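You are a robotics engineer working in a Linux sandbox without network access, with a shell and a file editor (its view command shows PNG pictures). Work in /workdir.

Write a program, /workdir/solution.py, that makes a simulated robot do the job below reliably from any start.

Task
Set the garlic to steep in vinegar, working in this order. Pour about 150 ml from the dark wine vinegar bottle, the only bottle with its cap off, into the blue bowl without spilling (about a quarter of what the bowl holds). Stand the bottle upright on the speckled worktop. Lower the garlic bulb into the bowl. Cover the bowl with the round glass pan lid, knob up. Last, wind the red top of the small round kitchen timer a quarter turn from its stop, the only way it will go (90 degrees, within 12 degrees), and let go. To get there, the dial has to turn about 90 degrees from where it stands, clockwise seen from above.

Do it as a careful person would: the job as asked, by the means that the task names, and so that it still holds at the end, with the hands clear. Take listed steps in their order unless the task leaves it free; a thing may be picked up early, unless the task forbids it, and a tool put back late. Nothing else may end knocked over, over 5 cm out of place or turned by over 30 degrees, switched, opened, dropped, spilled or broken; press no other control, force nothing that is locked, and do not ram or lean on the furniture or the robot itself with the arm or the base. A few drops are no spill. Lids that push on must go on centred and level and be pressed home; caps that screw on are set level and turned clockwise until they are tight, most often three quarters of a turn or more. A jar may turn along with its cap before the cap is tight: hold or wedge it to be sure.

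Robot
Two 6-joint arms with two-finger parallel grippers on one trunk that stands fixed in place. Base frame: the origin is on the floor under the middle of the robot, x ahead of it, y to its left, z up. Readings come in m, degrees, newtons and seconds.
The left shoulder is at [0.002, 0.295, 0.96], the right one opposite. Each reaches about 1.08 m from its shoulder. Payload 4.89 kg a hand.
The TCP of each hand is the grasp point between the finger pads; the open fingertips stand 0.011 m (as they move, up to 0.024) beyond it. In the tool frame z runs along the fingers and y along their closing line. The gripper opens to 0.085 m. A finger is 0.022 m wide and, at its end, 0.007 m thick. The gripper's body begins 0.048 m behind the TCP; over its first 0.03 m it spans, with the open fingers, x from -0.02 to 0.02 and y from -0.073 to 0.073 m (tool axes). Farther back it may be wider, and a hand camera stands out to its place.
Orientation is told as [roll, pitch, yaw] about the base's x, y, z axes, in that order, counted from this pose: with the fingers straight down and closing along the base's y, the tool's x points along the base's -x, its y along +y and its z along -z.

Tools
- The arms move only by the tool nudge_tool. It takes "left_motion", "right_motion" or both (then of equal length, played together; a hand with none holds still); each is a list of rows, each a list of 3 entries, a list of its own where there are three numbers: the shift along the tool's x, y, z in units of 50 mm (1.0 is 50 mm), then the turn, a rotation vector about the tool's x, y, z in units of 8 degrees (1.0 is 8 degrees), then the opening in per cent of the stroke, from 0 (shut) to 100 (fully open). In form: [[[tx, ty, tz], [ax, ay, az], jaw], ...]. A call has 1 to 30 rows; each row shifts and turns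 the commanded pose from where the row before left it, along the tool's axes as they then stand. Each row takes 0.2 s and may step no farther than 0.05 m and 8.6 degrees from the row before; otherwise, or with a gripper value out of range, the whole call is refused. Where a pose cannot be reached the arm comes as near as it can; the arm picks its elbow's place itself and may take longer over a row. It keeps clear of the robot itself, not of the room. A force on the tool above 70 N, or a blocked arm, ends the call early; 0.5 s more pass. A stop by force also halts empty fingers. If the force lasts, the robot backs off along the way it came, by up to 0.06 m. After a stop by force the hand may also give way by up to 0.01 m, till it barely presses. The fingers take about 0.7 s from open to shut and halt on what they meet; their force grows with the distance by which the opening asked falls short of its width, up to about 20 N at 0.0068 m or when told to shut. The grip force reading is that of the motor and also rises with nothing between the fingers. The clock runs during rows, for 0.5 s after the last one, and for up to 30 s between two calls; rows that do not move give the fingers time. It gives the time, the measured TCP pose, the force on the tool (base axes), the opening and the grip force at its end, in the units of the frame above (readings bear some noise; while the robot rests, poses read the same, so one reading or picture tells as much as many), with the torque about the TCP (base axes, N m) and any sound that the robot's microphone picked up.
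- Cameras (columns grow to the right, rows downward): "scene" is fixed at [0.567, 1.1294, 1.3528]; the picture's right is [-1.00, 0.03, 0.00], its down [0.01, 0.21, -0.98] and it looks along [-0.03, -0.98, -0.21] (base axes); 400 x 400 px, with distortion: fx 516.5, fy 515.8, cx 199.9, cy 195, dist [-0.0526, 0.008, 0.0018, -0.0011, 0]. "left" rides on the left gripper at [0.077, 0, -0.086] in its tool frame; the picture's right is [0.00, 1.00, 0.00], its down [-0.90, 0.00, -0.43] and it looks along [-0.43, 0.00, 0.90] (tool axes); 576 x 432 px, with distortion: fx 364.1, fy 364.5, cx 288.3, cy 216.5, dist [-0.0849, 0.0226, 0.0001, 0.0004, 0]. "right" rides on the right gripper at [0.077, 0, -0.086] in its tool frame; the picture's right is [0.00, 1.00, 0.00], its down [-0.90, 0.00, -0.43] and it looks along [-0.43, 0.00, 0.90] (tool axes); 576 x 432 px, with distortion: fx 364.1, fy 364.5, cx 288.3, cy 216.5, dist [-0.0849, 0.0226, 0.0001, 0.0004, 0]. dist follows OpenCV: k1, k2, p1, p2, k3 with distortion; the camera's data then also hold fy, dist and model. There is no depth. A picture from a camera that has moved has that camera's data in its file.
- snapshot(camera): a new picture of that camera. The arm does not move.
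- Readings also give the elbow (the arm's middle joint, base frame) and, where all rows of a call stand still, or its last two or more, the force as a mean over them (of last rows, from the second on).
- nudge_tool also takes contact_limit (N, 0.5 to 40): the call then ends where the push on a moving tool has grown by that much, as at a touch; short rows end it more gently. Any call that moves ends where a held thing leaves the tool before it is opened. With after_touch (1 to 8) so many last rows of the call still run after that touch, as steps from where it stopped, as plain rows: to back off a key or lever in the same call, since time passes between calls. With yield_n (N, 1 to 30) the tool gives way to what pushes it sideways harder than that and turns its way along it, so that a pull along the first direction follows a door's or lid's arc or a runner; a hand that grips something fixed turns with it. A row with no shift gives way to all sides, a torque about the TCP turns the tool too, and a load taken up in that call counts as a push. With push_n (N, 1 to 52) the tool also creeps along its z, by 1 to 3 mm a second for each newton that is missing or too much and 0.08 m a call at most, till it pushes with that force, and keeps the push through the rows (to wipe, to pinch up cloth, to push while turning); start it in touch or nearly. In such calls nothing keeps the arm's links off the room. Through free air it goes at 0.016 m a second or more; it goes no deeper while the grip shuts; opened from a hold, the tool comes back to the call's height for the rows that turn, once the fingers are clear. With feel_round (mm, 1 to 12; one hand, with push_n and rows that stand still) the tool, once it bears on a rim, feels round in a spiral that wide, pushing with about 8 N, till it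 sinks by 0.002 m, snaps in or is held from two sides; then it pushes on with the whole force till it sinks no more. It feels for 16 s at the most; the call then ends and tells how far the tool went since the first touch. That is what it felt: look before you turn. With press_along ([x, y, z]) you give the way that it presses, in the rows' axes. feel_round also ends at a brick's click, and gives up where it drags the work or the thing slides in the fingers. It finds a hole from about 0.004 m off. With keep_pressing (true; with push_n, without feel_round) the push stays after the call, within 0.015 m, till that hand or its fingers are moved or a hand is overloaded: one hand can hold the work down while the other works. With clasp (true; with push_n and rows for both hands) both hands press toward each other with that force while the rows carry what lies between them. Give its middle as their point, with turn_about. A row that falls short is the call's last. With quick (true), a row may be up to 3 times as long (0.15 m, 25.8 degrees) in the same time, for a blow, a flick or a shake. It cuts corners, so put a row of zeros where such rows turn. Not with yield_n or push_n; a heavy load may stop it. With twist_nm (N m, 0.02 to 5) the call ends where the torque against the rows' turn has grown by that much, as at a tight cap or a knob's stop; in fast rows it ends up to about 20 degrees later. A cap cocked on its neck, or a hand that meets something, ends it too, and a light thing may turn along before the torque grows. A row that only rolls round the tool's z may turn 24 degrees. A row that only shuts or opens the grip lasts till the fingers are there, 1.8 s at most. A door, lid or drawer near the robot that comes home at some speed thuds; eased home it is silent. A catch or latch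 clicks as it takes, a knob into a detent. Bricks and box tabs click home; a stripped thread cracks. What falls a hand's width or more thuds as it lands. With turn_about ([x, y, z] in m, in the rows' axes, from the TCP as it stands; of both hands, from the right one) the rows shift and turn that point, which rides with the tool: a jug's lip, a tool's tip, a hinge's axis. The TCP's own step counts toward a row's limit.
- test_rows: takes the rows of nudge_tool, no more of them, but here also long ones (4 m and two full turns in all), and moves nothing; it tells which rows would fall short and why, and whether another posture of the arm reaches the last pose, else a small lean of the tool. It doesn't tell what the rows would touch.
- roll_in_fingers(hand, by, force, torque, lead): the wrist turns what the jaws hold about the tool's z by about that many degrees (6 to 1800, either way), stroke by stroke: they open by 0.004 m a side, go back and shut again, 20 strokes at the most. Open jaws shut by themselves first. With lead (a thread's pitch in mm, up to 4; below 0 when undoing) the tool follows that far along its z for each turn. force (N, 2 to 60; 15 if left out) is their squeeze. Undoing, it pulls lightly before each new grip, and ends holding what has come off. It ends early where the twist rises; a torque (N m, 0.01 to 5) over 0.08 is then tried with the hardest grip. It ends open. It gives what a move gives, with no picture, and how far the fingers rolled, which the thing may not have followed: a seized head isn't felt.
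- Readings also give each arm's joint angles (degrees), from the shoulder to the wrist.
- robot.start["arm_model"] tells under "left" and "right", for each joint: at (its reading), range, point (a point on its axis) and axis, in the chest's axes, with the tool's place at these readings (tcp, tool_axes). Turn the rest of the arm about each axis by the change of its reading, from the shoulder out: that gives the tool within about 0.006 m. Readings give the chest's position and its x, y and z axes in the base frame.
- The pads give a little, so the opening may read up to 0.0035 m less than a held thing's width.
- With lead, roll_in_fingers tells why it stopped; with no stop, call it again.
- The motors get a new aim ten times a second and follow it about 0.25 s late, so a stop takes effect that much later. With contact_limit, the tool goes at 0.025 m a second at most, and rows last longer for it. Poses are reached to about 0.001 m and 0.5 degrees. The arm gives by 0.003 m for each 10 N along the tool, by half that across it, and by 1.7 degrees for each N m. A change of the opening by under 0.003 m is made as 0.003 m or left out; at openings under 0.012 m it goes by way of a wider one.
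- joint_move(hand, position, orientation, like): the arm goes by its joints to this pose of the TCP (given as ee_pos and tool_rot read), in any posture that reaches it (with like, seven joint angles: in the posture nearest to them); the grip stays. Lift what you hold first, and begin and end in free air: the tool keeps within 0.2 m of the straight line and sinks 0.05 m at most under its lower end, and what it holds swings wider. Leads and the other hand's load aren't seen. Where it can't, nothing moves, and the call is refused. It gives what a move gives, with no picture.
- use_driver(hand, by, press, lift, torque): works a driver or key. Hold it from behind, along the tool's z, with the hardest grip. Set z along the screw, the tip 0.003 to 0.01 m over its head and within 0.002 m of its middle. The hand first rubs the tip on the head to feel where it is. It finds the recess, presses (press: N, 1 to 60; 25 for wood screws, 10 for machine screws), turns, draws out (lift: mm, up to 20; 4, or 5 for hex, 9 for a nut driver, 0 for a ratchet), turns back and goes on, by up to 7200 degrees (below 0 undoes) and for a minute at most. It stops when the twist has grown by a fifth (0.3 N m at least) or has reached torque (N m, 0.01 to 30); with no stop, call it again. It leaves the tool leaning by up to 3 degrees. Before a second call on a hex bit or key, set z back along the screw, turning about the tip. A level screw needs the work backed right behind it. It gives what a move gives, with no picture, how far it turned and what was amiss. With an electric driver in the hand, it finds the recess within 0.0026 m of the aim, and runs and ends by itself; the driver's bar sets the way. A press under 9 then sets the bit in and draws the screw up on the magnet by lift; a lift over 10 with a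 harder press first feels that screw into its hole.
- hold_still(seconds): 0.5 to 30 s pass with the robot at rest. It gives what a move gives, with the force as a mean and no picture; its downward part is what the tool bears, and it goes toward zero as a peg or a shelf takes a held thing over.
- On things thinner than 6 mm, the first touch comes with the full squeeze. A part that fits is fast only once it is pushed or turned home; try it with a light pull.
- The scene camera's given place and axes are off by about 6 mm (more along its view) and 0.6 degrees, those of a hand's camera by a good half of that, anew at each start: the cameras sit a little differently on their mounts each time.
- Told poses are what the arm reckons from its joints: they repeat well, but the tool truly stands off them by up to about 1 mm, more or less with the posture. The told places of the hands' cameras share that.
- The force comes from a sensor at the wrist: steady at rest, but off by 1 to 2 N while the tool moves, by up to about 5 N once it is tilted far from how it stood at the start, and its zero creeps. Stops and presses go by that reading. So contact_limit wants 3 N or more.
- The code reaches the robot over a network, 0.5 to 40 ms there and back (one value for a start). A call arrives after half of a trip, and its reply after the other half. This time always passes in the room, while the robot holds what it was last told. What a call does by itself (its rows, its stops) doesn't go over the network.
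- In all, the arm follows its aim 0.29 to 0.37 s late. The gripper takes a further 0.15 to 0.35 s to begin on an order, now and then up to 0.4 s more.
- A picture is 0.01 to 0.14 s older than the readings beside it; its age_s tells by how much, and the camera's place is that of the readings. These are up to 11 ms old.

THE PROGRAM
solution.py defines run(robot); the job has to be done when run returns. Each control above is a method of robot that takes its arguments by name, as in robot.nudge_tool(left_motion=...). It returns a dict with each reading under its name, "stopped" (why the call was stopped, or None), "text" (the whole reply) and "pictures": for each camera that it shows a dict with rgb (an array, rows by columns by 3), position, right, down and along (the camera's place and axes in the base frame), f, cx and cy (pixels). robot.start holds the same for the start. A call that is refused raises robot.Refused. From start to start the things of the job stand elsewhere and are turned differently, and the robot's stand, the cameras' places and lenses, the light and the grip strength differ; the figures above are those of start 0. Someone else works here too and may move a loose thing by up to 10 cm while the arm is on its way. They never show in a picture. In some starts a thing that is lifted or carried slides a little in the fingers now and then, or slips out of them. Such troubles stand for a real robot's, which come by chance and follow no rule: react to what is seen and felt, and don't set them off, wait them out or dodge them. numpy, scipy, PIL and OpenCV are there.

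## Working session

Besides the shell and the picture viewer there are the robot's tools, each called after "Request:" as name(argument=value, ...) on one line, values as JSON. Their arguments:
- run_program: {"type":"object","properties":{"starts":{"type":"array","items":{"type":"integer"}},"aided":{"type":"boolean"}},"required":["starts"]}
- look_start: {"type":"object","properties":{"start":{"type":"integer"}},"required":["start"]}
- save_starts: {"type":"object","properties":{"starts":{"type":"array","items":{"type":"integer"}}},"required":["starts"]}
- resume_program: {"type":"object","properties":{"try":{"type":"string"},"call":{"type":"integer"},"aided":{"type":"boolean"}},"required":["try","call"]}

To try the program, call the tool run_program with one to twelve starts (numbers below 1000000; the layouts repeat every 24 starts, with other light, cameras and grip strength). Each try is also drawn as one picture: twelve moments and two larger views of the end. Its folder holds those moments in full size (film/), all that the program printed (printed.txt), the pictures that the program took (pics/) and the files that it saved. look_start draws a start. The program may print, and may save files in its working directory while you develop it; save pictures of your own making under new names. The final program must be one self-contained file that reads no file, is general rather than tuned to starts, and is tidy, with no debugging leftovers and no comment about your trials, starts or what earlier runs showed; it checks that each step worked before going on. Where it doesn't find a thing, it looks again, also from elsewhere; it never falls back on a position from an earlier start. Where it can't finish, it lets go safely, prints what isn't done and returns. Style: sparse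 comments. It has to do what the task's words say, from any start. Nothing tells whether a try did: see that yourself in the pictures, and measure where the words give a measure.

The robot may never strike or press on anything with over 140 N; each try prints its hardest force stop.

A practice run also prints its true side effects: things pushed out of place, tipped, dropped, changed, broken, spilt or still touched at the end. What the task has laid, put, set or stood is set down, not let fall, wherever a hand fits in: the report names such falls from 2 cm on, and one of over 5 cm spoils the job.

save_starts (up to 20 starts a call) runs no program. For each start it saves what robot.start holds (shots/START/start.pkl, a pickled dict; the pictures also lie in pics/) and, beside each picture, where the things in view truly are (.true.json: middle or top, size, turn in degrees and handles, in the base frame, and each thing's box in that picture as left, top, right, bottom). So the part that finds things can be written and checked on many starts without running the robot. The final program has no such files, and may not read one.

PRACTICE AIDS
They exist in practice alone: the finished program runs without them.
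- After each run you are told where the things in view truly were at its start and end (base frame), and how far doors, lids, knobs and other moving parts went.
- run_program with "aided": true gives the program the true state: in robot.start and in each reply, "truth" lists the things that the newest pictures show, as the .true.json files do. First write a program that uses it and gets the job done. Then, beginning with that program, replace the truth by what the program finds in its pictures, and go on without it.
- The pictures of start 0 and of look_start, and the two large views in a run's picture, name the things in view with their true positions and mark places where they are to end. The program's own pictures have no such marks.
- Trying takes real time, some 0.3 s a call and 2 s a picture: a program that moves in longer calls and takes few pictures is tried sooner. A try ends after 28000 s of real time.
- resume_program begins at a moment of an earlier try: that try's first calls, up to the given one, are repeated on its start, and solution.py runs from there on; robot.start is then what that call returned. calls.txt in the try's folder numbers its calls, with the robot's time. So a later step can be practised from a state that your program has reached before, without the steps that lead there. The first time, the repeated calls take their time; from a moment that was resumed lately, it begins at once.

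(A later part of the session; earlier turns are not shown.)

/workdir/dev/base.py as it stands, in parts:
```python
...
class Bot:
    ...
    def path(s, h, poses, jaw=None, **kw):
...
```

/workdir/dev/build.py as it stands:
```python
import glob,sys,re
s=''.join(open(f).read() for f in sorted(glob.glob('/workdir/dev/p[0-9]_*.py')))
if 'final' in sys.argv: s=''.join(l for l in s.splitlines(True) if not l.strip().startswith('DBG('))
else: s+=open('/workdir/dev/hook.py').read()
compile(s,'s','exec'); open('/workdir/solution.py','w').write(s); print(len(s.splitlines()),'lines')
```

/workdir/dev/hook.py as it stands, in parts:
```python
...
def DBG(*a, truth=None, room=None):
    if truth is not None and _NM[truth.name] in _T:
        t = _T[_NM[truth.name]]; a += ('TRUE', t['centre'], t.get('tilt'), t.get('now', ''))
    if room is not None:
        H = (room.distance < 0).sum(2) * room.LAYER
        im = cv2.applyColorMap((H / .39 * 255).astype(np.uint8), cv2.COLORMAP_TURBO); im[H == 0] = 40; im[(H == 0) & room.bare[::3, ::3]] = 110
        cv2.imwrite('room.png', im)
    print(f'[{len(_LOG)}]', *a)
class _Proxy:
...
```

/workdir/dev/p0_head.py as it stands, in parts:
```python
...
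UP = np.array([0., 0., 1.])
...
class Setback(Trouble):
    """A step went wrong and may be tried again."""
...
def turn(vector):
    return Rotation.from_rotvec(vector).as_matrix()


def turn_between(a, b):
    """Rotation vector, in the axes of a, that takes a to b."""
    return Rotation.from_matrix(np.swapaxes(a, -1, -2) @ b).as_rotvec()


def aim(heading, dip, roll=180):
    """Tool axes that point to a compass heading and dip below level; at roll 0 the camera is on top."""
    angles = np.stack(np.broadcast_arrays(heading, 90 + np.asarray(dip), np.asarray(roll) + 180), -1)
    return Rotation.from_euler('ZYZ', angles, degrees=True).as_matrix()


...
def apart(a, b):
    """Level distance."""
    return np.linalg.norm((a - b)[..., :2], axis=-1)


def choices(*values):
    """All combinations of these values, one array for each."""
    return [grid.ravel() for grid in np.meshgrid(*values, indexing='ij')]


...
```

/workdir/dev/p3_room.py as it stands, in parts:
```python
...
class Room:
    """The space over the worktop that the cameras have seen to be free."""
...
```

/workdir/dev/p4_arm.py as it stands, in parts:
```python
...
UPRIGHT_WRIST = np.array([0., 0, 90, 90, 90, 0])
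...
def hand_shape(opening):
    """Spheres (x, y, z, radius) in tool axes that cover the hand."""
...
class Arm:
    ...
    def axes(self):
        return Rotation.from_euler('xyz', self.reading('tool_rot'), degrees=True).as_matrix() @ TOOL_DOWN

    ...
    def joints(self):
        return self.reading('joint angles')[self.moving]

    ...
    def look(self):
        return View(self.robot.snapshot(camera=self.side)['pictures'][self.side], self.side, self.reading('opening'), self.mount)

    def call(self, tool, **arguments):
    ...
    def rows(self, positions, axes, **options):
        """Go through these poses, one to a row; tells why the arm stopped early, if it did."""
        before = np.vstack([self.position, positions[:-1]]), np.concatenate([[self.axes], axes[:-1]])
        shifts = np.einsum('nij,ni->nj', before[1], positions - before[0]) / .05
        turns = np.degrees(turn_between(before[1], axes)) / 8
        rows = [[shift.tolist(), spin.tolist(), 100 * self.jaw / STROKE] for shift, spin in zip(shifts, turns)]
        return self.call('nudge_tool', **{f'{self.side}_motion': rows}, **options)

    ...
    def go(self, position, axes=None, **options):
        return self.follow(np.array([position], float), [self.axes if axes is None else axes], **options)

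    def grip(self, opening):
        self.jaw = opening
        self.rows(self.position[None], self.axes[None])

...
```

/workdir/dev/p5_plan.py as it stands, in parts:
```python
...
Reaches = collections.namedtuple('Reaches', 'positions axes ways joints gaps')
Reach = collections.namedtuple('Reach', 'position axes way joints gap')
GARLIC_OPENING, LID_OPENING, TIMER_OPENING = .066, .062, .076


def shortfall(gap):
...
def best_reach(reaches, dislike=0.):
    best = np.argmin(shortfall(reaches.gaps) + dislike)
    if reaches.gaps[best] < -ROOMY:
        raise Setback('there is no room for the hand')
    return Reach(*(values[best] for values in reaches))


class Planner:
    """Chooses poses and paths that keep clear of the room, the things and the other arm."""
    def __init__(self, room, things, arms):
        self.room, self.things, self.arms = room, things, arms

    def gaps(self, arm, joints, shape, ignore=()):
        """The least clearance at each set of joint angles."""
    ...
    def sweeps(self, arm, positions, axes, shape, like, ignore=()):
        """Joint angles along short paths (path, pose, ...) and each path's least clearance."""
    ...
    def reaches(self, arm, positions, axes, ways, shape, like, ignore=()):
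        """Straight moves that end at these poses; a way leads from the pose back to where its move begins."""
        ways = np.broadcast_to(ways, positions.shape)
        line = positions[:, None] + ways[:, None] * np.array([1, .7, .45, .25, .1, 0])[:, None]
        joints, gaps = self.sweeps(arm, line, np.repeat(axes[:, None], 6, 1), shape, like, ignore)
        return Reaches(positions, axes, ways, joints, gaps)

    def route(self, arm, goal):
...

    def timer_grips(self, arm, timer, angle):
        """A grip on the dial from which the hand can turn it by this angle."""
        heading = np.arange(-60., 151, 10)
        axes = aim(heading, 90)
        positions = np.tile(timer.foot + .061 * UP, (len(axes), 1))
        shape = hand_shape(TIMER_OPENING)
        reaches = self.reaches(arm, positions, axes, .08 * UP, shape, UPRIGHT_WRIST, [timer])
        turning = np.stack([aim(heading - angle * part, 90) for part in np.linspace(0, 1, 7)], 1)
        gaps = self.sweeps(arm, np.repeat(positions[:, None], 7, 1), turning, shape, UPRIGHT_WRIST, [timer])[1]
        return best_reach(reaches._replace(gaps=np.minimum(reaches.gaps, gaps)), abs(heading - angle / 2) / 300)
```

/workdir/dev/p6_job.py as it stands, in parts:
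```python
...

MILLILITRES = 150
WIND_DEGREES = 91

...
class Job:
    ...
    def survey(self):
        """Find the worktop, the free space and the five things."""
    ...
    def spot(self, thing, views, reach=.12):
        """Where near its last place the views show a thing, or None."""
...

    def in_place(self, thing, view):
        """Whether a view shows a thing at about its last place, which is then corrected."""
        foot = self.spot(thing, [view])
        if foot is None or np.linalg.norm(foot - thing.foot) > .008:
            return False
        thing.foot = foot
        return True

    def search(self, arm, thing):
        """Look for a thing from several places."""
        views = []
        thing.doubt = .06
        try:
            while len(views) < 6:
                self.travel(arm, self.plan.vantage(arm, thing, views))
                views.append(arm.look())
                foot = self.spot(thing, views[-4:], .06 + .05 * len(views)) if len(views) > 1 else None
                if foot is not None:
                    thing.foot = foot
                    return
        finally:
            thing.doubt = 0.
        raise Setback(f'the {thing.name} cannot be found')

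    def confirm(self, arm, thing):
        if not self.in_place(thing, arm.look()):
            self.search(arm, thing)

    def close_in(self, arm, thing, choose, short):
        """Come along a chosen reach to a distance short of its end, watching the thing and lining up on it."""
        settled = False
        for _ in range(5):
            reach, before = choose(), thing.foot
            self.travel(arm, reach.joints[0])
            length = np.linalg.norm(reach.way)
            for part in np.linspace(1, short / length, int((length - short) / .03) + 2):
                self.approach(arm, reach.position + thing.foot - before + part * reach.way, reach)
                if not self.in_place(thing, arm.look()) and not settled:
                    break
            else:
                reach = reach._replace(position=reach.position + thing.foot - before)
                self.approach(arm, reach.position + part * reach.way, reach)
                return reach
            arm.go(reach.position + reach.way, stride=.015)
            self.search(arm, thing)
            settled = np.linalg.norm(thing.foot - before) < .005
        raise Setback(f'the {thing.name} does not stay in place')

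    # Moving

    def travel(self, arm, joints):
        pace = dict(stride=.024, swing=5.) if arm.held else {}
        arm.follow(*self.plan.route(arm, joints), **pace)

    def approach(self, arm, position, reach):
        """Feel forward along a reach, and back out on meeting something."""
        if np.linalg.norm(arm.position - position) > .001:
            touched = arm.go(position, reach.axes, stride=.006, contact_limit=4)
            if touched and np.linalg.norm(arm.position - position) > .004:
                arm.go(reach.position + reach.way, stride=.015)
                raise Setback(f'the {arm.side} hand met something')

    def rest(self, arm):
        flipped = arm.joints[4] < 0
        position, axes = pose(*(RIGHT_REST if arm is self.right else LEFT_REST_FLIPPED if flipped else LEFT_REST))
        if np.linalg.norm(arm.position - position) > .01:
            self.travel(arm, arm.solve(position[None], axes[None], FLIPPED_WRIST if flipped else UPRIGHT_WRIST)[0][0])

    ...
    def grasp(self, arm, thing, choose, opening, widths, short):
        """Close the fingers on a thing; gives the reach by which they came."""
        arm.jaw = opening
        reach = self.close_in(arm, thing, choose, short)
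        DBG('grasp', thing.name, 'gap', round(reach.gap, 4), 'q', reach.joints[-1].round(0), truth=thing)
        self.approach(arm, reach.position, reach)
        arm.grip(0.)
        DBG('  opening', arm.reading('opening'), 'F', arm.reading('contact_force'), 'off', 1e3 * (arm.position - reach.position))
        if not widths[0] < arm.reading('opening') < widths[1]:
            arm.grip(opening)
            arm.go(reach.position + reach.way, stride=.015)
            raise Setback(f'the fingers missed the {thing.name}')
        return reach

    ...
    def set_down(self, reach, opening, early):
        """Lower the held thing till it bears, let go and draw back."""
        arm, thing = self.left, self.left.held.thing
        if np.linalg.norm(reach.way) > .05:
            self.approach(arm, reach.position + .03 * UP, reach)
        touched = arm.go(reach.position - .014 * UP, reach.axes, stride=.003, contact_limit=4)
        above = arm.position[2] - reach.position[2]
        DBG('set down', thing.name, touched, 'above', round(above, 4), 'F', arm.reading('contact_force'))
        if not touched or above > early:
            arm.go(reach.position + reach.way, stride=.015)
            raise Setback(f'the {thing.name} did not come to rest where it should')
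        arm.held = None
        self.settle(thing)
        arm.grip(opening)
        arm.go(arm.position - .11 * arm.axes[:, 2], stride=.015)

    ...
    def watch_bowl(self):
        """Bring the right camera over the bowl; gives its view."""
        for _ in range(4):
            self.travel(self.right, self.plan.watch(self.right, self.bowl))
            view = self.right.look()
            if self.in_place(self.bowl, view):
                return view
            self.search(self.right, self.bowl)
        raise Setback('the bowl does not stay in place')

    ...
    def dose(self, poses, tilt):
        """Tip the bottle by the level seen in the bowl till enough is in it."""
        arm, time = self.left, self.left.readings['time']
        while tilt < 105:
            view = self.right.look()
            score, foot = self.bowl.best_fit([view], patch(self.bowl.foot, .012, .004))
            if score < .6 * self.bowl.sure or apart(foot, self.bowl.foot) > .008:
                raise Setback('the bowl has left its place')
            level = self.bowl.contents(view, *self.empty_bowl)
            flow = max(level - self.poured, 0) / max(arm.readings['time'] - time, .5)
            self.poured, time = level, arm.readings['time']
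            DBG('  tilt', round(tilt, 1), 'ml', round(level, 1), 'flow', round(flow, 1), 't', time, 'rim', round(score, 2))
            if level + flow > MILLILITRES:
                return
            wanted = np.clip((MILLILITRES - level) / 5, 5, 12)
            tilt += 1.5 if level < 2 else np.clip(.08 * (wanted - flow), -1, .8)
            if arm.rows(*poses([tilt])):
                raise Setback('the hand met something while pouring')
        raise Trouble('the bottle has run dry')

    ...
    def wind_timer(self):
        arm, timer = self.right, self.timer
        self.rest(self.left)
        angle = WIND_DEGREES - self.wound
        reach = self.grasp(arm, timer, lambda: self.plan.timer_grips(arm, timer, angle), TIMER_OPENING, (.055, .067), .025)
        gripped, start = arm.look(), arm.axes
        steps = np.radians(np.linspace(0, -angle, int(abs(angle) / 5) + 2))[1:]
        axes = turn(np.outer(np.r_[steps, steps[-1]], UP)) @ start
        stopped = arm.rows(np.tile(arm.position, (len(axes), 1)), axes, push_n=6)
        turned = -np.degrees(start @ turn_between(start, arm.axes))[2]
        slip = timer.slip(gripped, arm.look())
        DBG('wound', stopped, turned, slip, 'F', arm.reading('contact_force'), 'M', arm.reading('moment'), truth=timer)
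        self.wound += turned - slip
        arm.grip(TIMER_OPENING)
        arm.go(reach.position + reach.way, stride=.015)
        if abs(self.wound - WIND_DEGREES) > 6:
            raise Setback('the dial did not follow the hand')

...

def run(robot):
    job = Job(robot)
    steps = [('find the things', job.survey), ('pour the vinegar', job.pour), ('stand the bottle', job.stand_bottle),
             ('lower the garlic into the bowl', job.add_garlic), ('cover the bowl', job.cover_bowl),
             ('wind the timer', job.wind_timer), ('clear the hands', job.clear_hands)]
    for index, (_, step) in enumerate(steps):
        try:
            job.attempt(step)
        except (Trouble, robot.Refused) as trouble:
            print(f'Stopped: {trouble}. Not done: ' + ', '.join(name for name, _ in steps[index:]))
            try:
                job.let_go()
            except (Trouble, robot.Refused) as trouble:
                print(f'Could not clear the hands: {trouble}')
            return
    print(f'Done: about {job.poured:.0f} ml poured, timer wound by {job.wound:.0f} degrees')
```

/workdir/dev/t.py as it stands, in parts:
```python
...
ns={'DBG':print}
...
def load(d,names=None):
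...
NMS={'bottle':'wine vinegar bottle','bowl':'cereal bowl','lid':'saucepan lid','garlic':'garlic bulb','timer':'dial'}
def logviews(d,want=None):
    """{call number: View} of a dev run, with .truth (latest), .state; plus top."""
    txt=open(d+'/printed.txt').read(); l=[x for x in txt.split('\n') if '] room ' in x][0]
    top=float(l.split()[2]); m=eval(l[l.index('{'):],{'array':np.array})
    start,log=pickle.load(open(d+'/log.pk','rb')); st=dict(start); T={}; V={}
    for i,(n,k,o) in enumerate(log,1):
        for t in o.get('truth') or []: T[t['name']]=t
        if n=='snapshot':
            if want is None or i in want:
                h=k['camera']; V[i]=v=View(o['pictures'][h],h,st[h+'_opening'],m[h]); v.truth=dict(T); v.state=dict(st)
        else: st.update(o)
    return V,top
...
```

View /workdir/runs/009_start13/film.png

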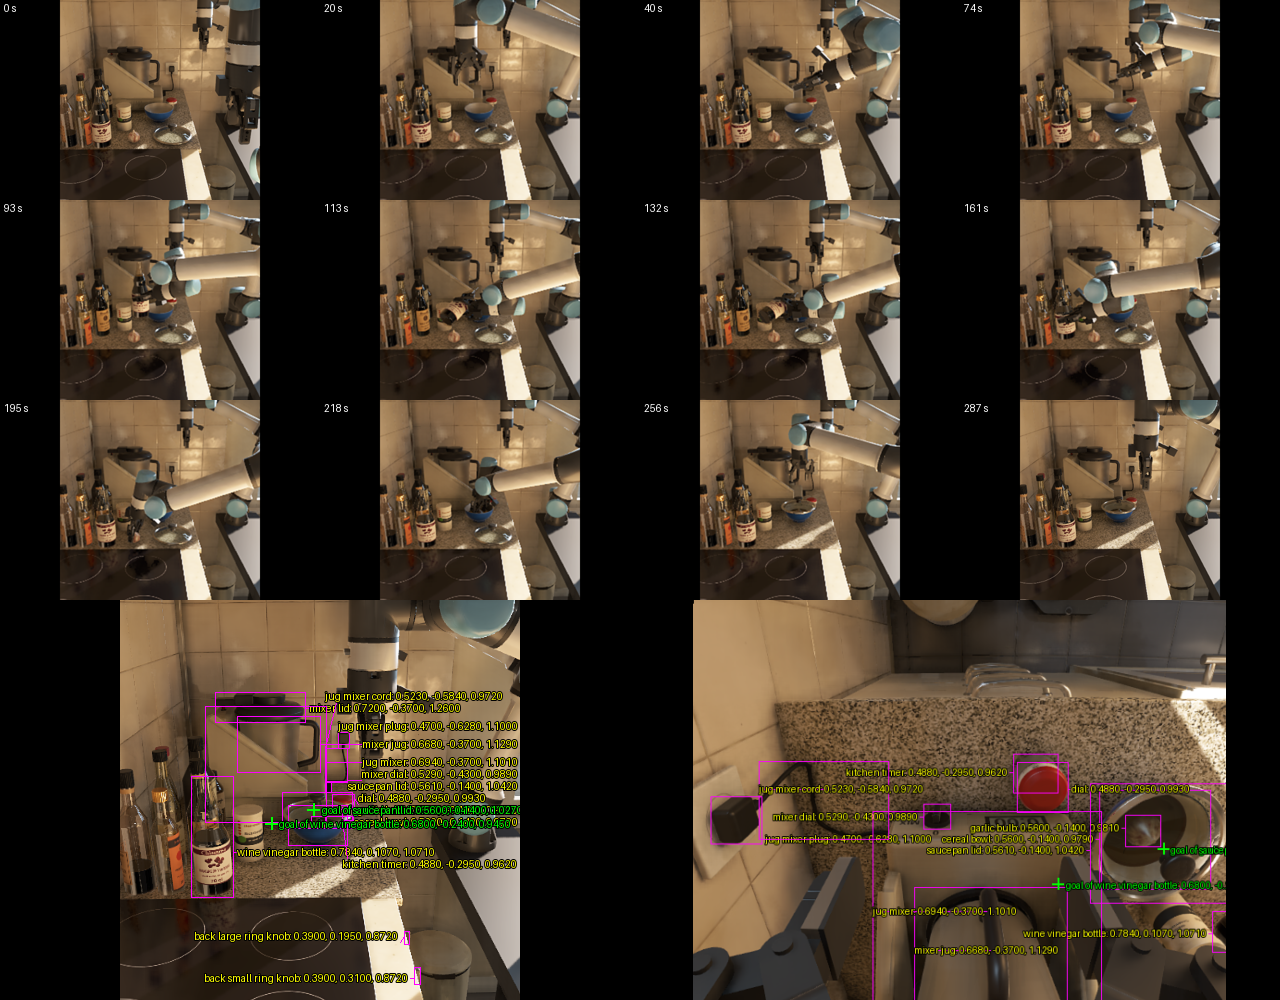

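View /workdir/dev/m.png

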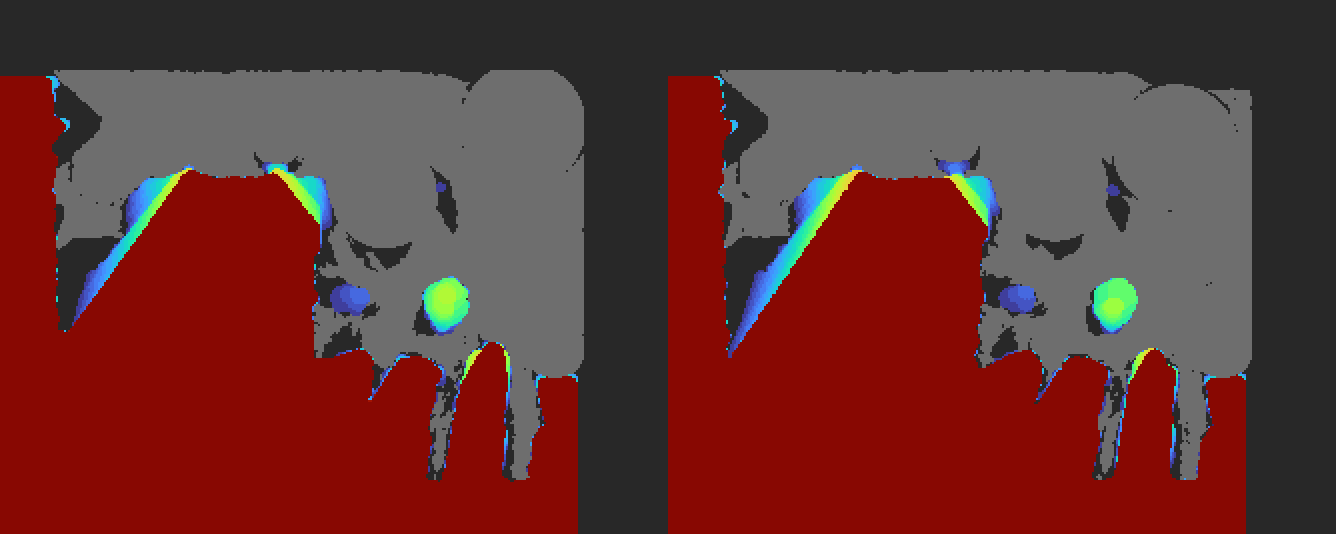

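```bash
cd /workdir/dev; cat >> t.py <<'E'
class Fake:
    class Refused(Exception): pass
    def __init__(s,d):
        s.start,s.log=pickle.load(open(f'/workdir/runs/{d}/log.pk','rb')); s.i=0
    def __getattr__(s,n):
        def f(**k):
            m,_,o=s.log[s.i]; s.i+=1; assert m==n,(s.i,m,n); return o
        return f
def job_at(d,call=None):
    """Job after the survey of a logged run (cached); with call, readings and true places as of that call."""
    r=Fake(d); j=Job(r); c=f'/workdir/runs/{d}/survey.pk'; dbg=ns['DBG']; ns['DBG']=lambda *a,**k:0
    if os.path.exists(c):
        j.top,feet,m,rd,r.i=pickle.load(open(c,'rb')); room=Room.__new__(Room); room.__dict__=rd
        for t_,f in zip(j.things,feet): t_.foot=f
        for a,x in zip(j.arms,m): a.mount=x
        j.plan=Planner(room,j.things,j.arms)
    else:
        j.survey(); pickle.dump((j.top,[x.foot for x in j.things],[a.mount for a in j.arms],j.plan.room.__dict__,r.i),open(c,'wb'))
    ns['DBG']=dbg; T={}
    for n,k,o in r.log[:call or r.i]:
        if n!='snapshot': j.left.readings.update(o)
        for t_ in o.get('truth') or []: T[t_['name']]=t_
    if call:
        for x in j.things:
            c=np.array(T[NMS[x.name]]['centre']); x.foot=c-UP*{'bottle':.126,'bowl':.034,'garlic':.028,'lid':.029,'timer':.048}[x.name]
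    j.truth=T
    return j
ns['DBG']=lambda *a,truth=None,room=None:print(*a)
E
python3 - <<'E'
def sub(f,a,b,n=1):
    s=open(f).read(); assert s.count(a)>=1,(f,a); open(f,'w').write(s.replace(a,b))
s=open('p5_plan.py').read()
a=s.index('    def timer_grips(')
s=s[:a]+'''    def timer_grips(self, arm, timer, angle):
        """A grip on the dial from which the hand can turn it by this angle; the hand leans where space is short."""
        heading, dip = choices(np.arange(-60., 151, 10), (90, 80, 70, 60))
        turning = np.stack([aim(heading - angle * part, dip) for part in np.linspace(0, 1, 7)], 1)
        positions = timer.foot + (.049 + .003 * np.cos(np.radians(dip)))[:, None, None] * UP - .012 * turning[..., 2]
        shape = hand_shape(TIMER_OPENING)
        reaches = self.reaches(arm, positions[:, 0], turning[:, 0], -.08 * turning[:, 0, :, 2], shape, UPRIGHT_WRIST, [timer])
        gaps = self.sweeps(arm, positions, turning, shape, UPRIGHT_WRIST, [timer])[1]
        DBG('timer gaps', np.minimum(reaches.gaps, gaps).reshape(-1, 4).max(0))
        return best_reach(reaches._replace(gaps=np.minimum(reaches.gaps, gaps)), abs(heading - angle / 2) / 300 + (90 - dip) / 100)
'''
open('p5_plan.py','w').write(s)
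E
cat > c20.py <<'E'
from t import *
for d,c in (('009_start6',177),('009_start13',177),('009_start21',175),('009_start16',188)):
    j=job_at(d,c)
    for ang in (91,46):
        r=j.plan.timer_grips(j.right,j.timer,ang); print(d,ang,r.gap,r.axes[:,2],r.joints[-1].round())
E
python3 c20.py; grep -n "" ../runs/009_start13/calls.txt | sed -n '184,190p'; python3 - <<'E'
import pickle
s,l=pickle.load(open('/workdir/runs/009_start13/log.pk','rb'))
for i in range(183,191):
    n,k,o=l[i-1]
    if n!='snapshot': print(i,{a:o['right_'+a] for a in('ee_pos','tool_rot','contact_force','moment','opening','finger_force')})
print(l[187][2]['text'][-900:])
import cv2,numpy as np
ims=[o['pictures']['right']['rgb'] for n,k,o in l[178:190] if n=='snapshot']
cv2.imwrite('/workdir/dev/m.png',np.vstack([np.hstack(ims[:2]),np.hstack(ims[3:5])])[...,::-1])
E
```

```text
timer gaps [-0.0218 -0.0024  0.0054  0.0063]
009_start6 91 0.0054495129734277725 [ 0.2198  0.262  -0.9397] [-13. -15. 128. 122.  72. -62.]
timer gaps [-0.0174 -0.0024  0.0177  0.0226]
009_start6 46 0.01768754443526268 [ 0.3214  0.117  -0.9397] [ -8. -16. 131. 133.  81. -27.]
timer gaps [-0.0106  0.0083  0.0108  0.014 ]
009_start13 91 0.013987600803375244 [ 0.3214  0.383  -0.866 ] [-18. -18. 134. 128.  62. -65.]
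timer gaps [-0.0094  0.0086  0.025   0.0255]
009_start13 46 0.02500847913324833 [ 0.3214  0.117  -0.9397] [ -6. -16. 131. 133.  81. -25.]
timer gaps [0.0182 0.027  0.0295 0.0306]
009_start21 91 0.018113181203603744 [ 0.  0. -1.] [-10.  -4. 114. 110.  90. -60.]
timer gaps [0.0192 0.0347 0.0368 0.039 ]
009_start21 46 0.018050231248140335 [ 0.  0. -1.] [-10.  -4. 114. 110.  90. -30.]
timer gaps [0.0242 0.0271 0.0296 0.031 ]
009_start16 91 0.023926880210638046 [ 0.  0. -1.] [-11.   2. 108. 110.  90. -61.]
timer gaps [0.0241 0.0379 0.0398 0.0419]
009_start16 46 0.024057913780212402 [ 0.  0. -1.] [-11.   2. 108. 110.  90. -31.]
184:184 270.4 s nudge_tool
185:185 272.6 s nudge_tool
186:186 274.6 s nudge_tool
187:187 274.6 s snapshot
188:188 279.3 s nudge_tool
189:189 279.3 s snapshot
190:190 281.0 s nudge_tool
184 {'ee_pos': [0.4871, -0.2934, 1.0303], 'tool_rot': [0.1, 0.0, 40.0], 'contact_force': [0.8, -0.1, 0.1], 'moment': [0.03, 0.1, 0.0], 'opening': 0.076, 'finger_force': 0.0}
185 {'ee_pos': [0.4871, -0.2935, 1.0063], 'tool_rot': [-0.4, 0.0, 40.0], 'contact_force': [0.5, 0.0, 0.2], 'moment': [-0.01, 0.06, 0.01], 'opening': 0.076, 'finger_force': 0.0}
186 {'ee_pos': [0.4872, -0.2936, 1.0066], 'tool_rot': [-0.3, 0.0, 40.0], 'contact_force': [0.5, -0.1, 0.2], 'moment': [0.0, 0.05, 0.0], 'opening': 0.0616, 'finger_force': 23.5}
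188 {'ee_pos': [0.4871, -0.2933, 1.0065], 'tool_rot': [-0.2, -0.2, -50.8], 'contact_force': [1.7, -1.1, 4.5], 'moment': [0.06, 0.03, 0.02], 'opening': 0.0616, 'finger_force': 23.9}
190 {'ee_pos': [0.4871, -0.2933, 1.0065], 'tool_rot': [-0.2, -0.2, -50.8], 'contact_force': [0.4, -0.2, 0.0], 'moment': [0.04, 0.03, -0.01], 'opening': 0.076, 'finger_force': 0.0}
time: 279.3
left_ee_pos: [0.4772, 0.2988, 1.28]
left_tool_rot: [0.2, -0.3, 0.2]
left_contact_force: [-0.8, 0.5, -0.2]
left_moment: [-0.08, -0.13, -0.02]
left_opening: 0.0616
left_finger_force: 0.0
left_joint angles: [-1.6, -7.3, 0.0, 76.4, 69.4, 90.2, -1.5]
left_elbow: [0.0059, 0.4109, 1.382]
right_ee_pos: [0.4871, -0.2933, 1.0065]
right_tool_rot: [-0.2, -0.2, -50.8]
right_contact_force: [1.7, -1.1, 4.5]
right_moment: [0.06, 0.03, 0.02]
right_opening: 0.0616
right_finger_force: 23.9
right_joint angles: [-0.8, -5.8, 0.0, 115.9, 110.0, 90.3, 50.0]
right_elbow: [0.017, -0.4121, 1.3828]
right joints allow a turn about the tool's z of: [120.0, -220.0]
chest position: [-0.0, 0.0, 0.96]
chest axes: [[1.0, 0.0, 0.0], [0.0, 1.0, 0.0], [0.0, 0.0, 1.0]]
```

View /workdir/dev/m.png

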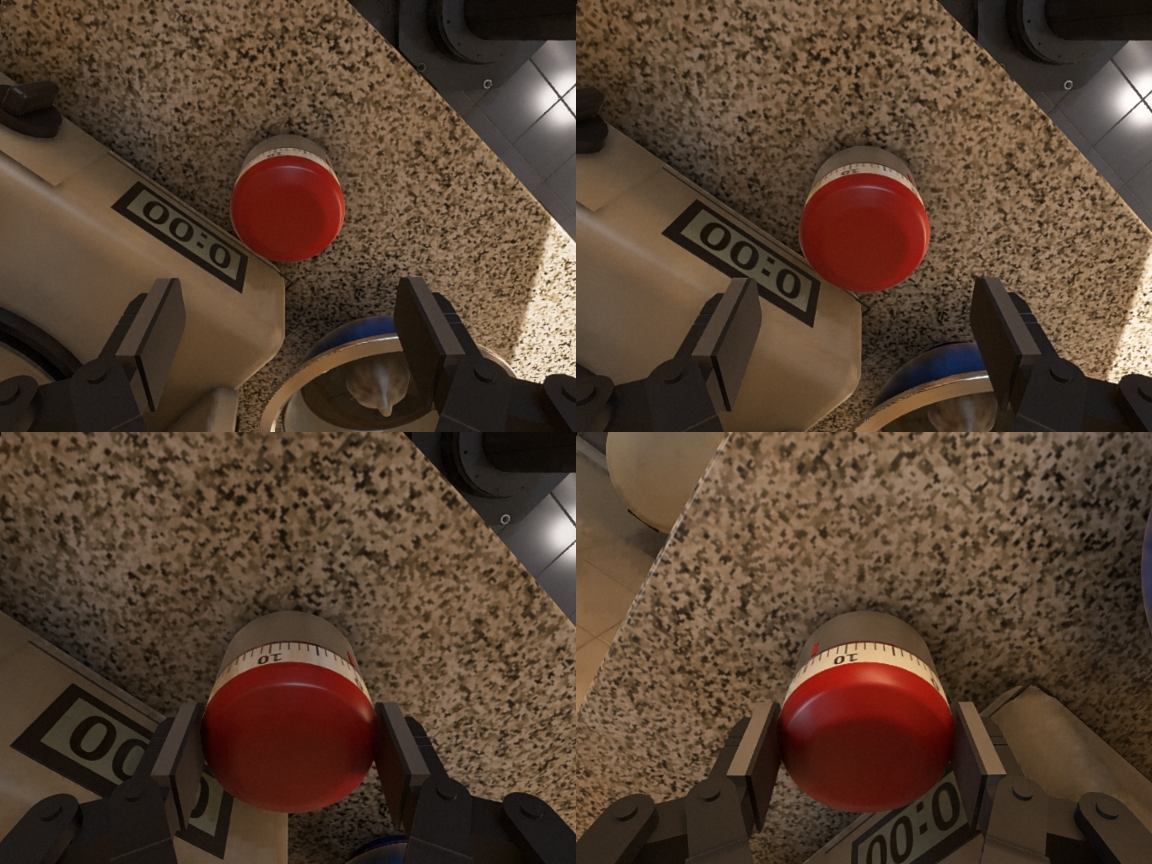

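```bash
cd /workdir/dev; sed -n '/grasp garlic/,+0p;' ../runs/009_start5/printed.txt; grep -E "^\[(12[5-9]|13[0-9]|14[0-9]|15[0-2])\]" ../runs/009_start5/printed.txt | cut -c1-130; python3 - <<'E'
import pickle
s,l=pickle.load(open('/workdir/runs/009_start5/log.pk','rb'))
for i in list(range(136,143))+list(range(148,153)):
    n,k,o=l[i-1]
    if n!='snapshot': print(i,[o['left_'+a] for a in('ee_pos','tool_rot','contact_force','moment','opening')],o['stopped'],[ (t['centre'],t['yaw']) for t in o['truth'] if t['name']=='garlic bulb'])
import cv2,numpy as np
ims=[l[i-1][2]['pictures']['left']['rgb'] for i in (133,139,143,149)]
cv2.imwrite('/workdir/dev/m.png',np.vstack([np.hstack(ims[:2]),np.hstack(ims[2:])])[...,::-1])
E
```

```text
[139] grasp garlic gap 0.0047 q [ 14.  33.  83. 141.  73. -12.] TRUE [0.762, 0.025, 0.973] 0 
[149] grasp garlic gap 0.0025 q [ 15.  33.  88. 157.  75. -10.] TRUE [0.762, 0.025, 0.973] 0 
[127] spot bottle 1 0.51 [0.6281 0.0004 0.9452] moved 1.1 home 0.52 TRUE [0.624, -0.001, 1.071] 0 
[127] route left 103 gap 0.0609 ends [0.0609 0.1746] len 0.27 zmax 1.26
[130] route left 103 gap 0.0296 ends [0.1046 0.0296] len 0.39 zmax 1.28
[132] spot garlic 1 0.63 [0.7654 0.0237 0.9452] moved 3.6 home 0.63 TRUE [0.762, 0.025, 0.973] 0 
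[134] spot garlic 1 0.54 [0.7653 0.0238 0.9452] moved 0.0 home 0.54 TRUE [0.762, 0.025, 0.973] 0 
[136] spot garlic 1 0.53 [0.7649 0.0235 0.9452] moved 0.5 home 0.54 TRUE [0.762, 0.025, 0.973] 0 
[138] spot garlic 1 0.46 [0.7685 0.0212 0.9452] moved 4.7 home 0.47 TRUE [0.762, 0.025, 0.973] 0 
[139] grasp garlic gap 0.0047 q [ 14.  33.  83. 141.  73. -12.] TRUE [0.762, 0.025, 0.973] 0 
[141] route left 103 gap 0.0143 ends [0.0299 0.0143] len 0.02 zmax 1.08
[143] spot garlic 1 0.52 [0.7665 0.0232 0.9452] moved 3.3 home 0.53 TRUE [0.762, 0.025, 0.973] 0 
[145] spot garlic 1 0.4 [0.7664 0.0233 0.9452] moved 0.0 home 0.39 TRUE [0.762, 0.025, 0.973] 0 
[147] spot garlic 1 0.4 [0.7659 0.023  0.9452] moved 0.6 home 0.4 TRUE [0.762, 0.025, 0.973] 0 
[149] spot garlic 1 0.28 [0.7768 0.0159 0.9452] moved 13.1 home 0.25 TRUE [0.762, 0.025, 0.973] 0 
[149] grasp garlic gap 0.0025 q [ 15.  33.  88. 157.  75. -10.] TRUE [0.762, 0.025, 0.973] 0 
[151]   opening 0.0531 F [-0.1  1.8  1.6] off [-0.0554 -0.3617 -0.1076]
[152]   lifted 0.0531 F [-0.5  1.  -0.2] M [-0.09  0.03 -0.02] TRUE [0.762, 0.025, 0.985] 0 
137 [[0.7455, 0.0459, 1.0191], [-11.7, -28.0, -27.1], [-0.3, 0.6, 1.2], [0.02, 0.09, 0.03], 0.0663] None [([0.762, 0.025, 0.973], -90.0)]
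139 [[0.749, 0.0438, 1.018], [-11.1, -28.1, -27.4], [-0.6, 1.3, 1.1], [-0.1, 0.02, 0.0], 0.0663] None [([0.762, 0.025, 0.973], -90.0)]
140 [[0.7625, 0.0296, 0.9856], [-11.2, -28.2, -27.4], [0.0, 0.5, 0.5], [0.01, 0.08, 0.0], 0.0663] stopped in row 10 (left hand): the force on the tool changed by as much as was asked; the commanded pose now lies on the row's line, as far along as the tool got [([0.762, 0.025, 0.973], -90.0)]
141 [[0.727, 0.0696, 1.0796], [-11.1, -28.1, -26.9], [-0.4, 0.8, 0.3], [-0.08, 0.01, 0.0], 0.0663] None [([0.762, 0.025, 0.973], -90.0)]
142 [[0.7077, 0.0719, 1.0692], [-7.6, -37.3, -27.7], [-0.4, 1.0, 1.0], [-0.04, 0.07, 0.01], 0.0663] None [([0.762, 0.025, 0.973], -90.0)]
148 [[0.738, 0.0465, 1.0137], [-7.6, -37.1, -27.2], [-0.2, 1.6, 1.3], [-0.11, 0.1, -0.05], 0.0663] None [([0.762, 0.025, 0.973], -90.0)]
150 [[0.762, 0.0262, 0.9749], [-7.7, -37.2, -27.3], [-0.6, 2.5, 1.5], [-0.17, 0.09, -0.09], 0.0663] None [([0.762, 0.025, 0.973], -90.0)]
151 [[0.7617, 0.0264, 0.9742], [-7.7, -37.2, -27.2], [-0.1, 1.8, 1.6], [-0.1, 0.15, -0.08], 0.0531] None [([0.762, 0.025, 0.973], -90.0)]
152 [[0.762, 0.0264, 0.9862], [-7.7, -37.2, -27.2], [-0.5, 1.0, -0.2], [-0.09, 0.03, -0.02], 0.0531] None [([0.762, 0.025, 0.985], -90.0)]Traceback (most recent call last):
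  File "<stdin>", line 7, in <module>
KeyError: 'left'
```

View /workdir/dev/m.png

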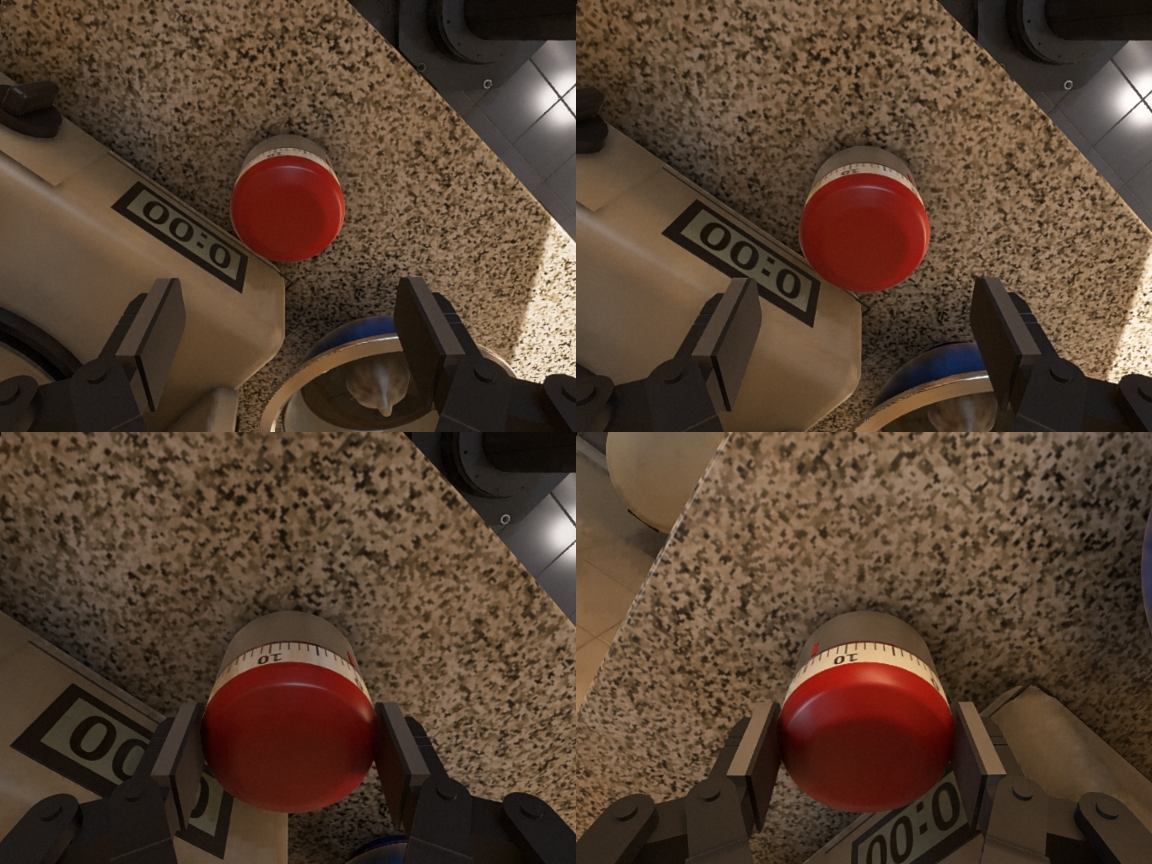

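```bash
cd /workdir/dev; for s in 5 6 15 16 13 21; do grep -E "tilt|poured " ../runs/009_start$s/printed.txt | grep -v Done| tail -4 | awk '{printf "%s %s %s %s | ",$3,$4,$5,$7}'; echo; done
python3 - <<'E'
def sub(f,a,b,n=1):
    s=open(f).read(); assert s.count(a)>=1,(f,a); open(f,'w').write(s.replace(a,b))
f='p6_job.py'
s=open(f).read()
a=s.index('    def in_place(self'); b=s.index('    def search(self')
s=s[:a]+'''    def in_place(self, thing, view):
        """Where a view shows a thing, if that is about its last place; else None."""
        foot = self.spot(thing, [view])
        return foot if foot is not None and np.linalg.norm(foot - thing.foot) < .008 else None

'''+s[b:]
a=s.index('    def confirm(self'); b=s.index('    # Moving')
s=s[:a]+'''    def confirm(self, arm, thing):
        """Bring a thing's place up to date; gives the view if it was where it was expected."""
        view = arm.look()
        foot = self.in_place(thing, view)
        if foot is None:
            return self.search(arm, thing)
        thing.foot = foot
        return view

    def close_in(self, arm, thing, choose, short):
        """Come along a chosen reach to a distance short of its end, watching that the thing stays in place."""
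        settled = False
        for _ in range(5):
            reach, before = choose(), thing.foot
            self.travel(arm, reach.joints[0])
            length = np.linalg.norm(reach.way)
            for part in np.linspace(1, short / length, int((length - short) / .03) + 2):
                self.approach(arm, reach.position + part * reach.way, reach, thing)
                if self.in_place(thing, arm.look()) is None and not settled:
                    break
            else:
                return reach
            self.back_out(arm, reach, thing)
            settled = apart(thing.foot, before) < .005
        raise Setback(f'the {thing.name} does not stay in place')

'''+s[b:]
a=s.index('    def approach(self'); b=s.index('    def rest(self')
s=s[:a]+'''    def approach(self, arm, position, reach, thing):
        """Feel forward along a reach towards a thing."""
        if np.linalg.norm(arm.position - position) > .002:
            touched = arm.go(position, reach.axes, stride=.006, contact_limit=4)
            if touched and np.linalg.norm(arm.position - position) > .004:
                self.plan.failed.append(reach)
                self.back_out(arm, reach, thing)
                raise Setback(f'the hand met something on its way to the {thing.name}')

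    def back_out(self, arm, reach, thing):
        arm.go(reach.position + reach.way, stride=.015)
        self.search(arm, thing)

'''+s[b:]
s=s.replace("self.approach(arm, reach.position, reach)","self.approach(arm, reach.position, reach, thing)")
s=s.replace("""            arm.grip(opening)
            arm.go(reach.position + reach.way, stride=.015)
""","""            arm.grip(opening)
            self.back_out(arm, reach, thing)
""")
s=s.replace("""        if np.linalg.norm(reach.way) > .05:
            self.approach(arm, reach.position + .03 * UP, reach)
""","""        if np.linalg.norm(reach.way) > .05:
            self.approach(arm, reach.position + .03 * UP, reach, self.bowl)
""")
s=s.replace("""            arm.go(reach.position + reach.way, stride=.015)
            raise Setback(f'the {thing.name} did not come""","""            self.plan.failed.append(reach)
            arm.go(reach.position + reach.way, stride=.015)
            raise Setback(f'the {thing.name} did not come""")
s=s.replace("""            view = self.right.look()
            if self.in_place(self.bowl, view):
                return view
            self.search(self.right, self.bowl)
""","""            view = self.confirm(self.right, self.bowl)
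            if view:
                return view
""")
s=s.replace("if level + flow > MILLILITRES:","if level + flow + AFTERFLOW > MILLILITRES:").replace("MILLILITRES = 150\n","MILLILITRES, AFTERFLOW = 150, 9\n")
a=s.index("        steps = np.radians(np.linspace(0, -angle"); b=s.index("        turned = ")
s=s[:a]+'''        steps = np.r_[np.zeros(7), np.linspace(0, -angle, int(abs(angle) / 5) + 2), -angle]
        axes = turn(np.outer(np.radians(steps), UP)) @ start
        pads = arm.position + PAD_DEPTH * start[:, 2]
        stopped = arm.rows(pads - PAD_DEPTH * axes[..., 2], axes, push_n=9, press_along=(-start[2]).tolist())
'''+s[b:]
open(f,'w').write(s)
f='p5_plan.py'
sub(f,"- .012 * turning[..., 2]","- PAD_DEPTH * turning[..., 2]")
sub(f,"TIMER_OPENING = .066, .062, .076\n","TIMER_OPENING = .066, .062, .076\nPAD_DEPTH = .012\n")
sub(f,"        self.room, self.things, self.arms = room, things, arms\n","        self.room, self.things, self.arms = room, things, arms\n        self.failed = []\n")
sub(f,"""        return Reaches(positions, axes, ways, joints, gaps)
""","""        for reach in self.failed:
            alike = np.linalg.norm(turn_between(axes, reach.axes), axis=1) < .3
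            gaps -= .01 * (alike & (np.linalg.norm(positions - reach.position, axis=1) < .02))
        return Reaches(positions, axes, ways, joints, gaps)
""")
sub('hook.py',"    print(f'[{len(_LOG)}]', *a)","    print(f'[{len(_LOG)}]', *a, file=open('dbg.txt', 'a'))")
sub('t.py',"open(d+'/printed.txt')","open(d+('/dbg.txt' if os.path.exists(d+'/dbg.txt') else '/printed.txt'))")
sub('hook.py',"def run(robot):","def print(*a, file=None):\n    import builtins\n    builtins.print(*a, file=file)\n    if file is None: DBG('PRINT', *a)\n    else: file.close()\ndef run(robot):")
E
cat > s.sh <<'E'
#!/bin/bash
# summary of dev runs: s.sh 010
for d in /workdir/runs/$1_*; do echo "== $(basename $d) $(grep -E 'weigh' $d/dbg.txt | tr -d '[]' | awk '{z[NR]=$NF} END{printf "dW %.1f", z[2]-z[1]}') $(grep -E '\] poured' $d/dbg.txt | awk '{printf "ml %.0f",$3}') survey $(grep survey $d/dbg.txt | awk '{printf "%s ",$4}') gaps $(grep -E 'grasp' $d/dbg.txt | awk '{printf "%s ",$5}') pour $(grep 'pour plan' $d/dbg.txt | awk '{printf "%s ",$8}') minroute $(grep route $d/dbg.txt | awk '{print $6}' | sort -g | head -1) above $(grep 'set down' $d/dbg.txt | awk '{printf "%s ",$7}') searches $(grep -cE 'spot [a-z]+ 2 ' $d/dbg.txt)"; grep PRINT $d/dbg.txt | grep -vE "Done|cpu" | cut -c1-140; done
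E
chmod +x s.sh; python3 build.py
```

```text
82.5 ml 139.1 9.7 | 82.1 ml 139.1 0.0 | 82.5 ml 149.6 11.7 | 162.0106802733213 F [ 1.4 | 
82.5 ml 137.6 1.5 | 82.8 ml 137.6 0.0 | 83.2 ml 146.6 8.9 | 162.0106802733213 F [ -3.5 | 
82.3 ml 134.7 0.0 | 82.7 ml 142.1 7.4 | 82.6 ml 146.6 4.5 | 160.43432568919033 F [-0.1 -9.1] | 
82.2 ml 127.7 0.0 | 82.6 ml 131.8 4.1 | 82.7 ml 143.6 11.8 | 155.74694272521515 F [ -2. | 
82.6 ml 127.7 0.0 | 83.0 ml 133.2 5.6 | 82.9 ml 145.1 11.8 | 165.1843221520543 F [ 1.9 | 
82.5 ml 131.8 4.6 | 82.6 ml 137.6 5.8 | 82.5 ml 145.1 8.3 | 157.30247230118098 F [ -0.2 | 
1319 lines
```

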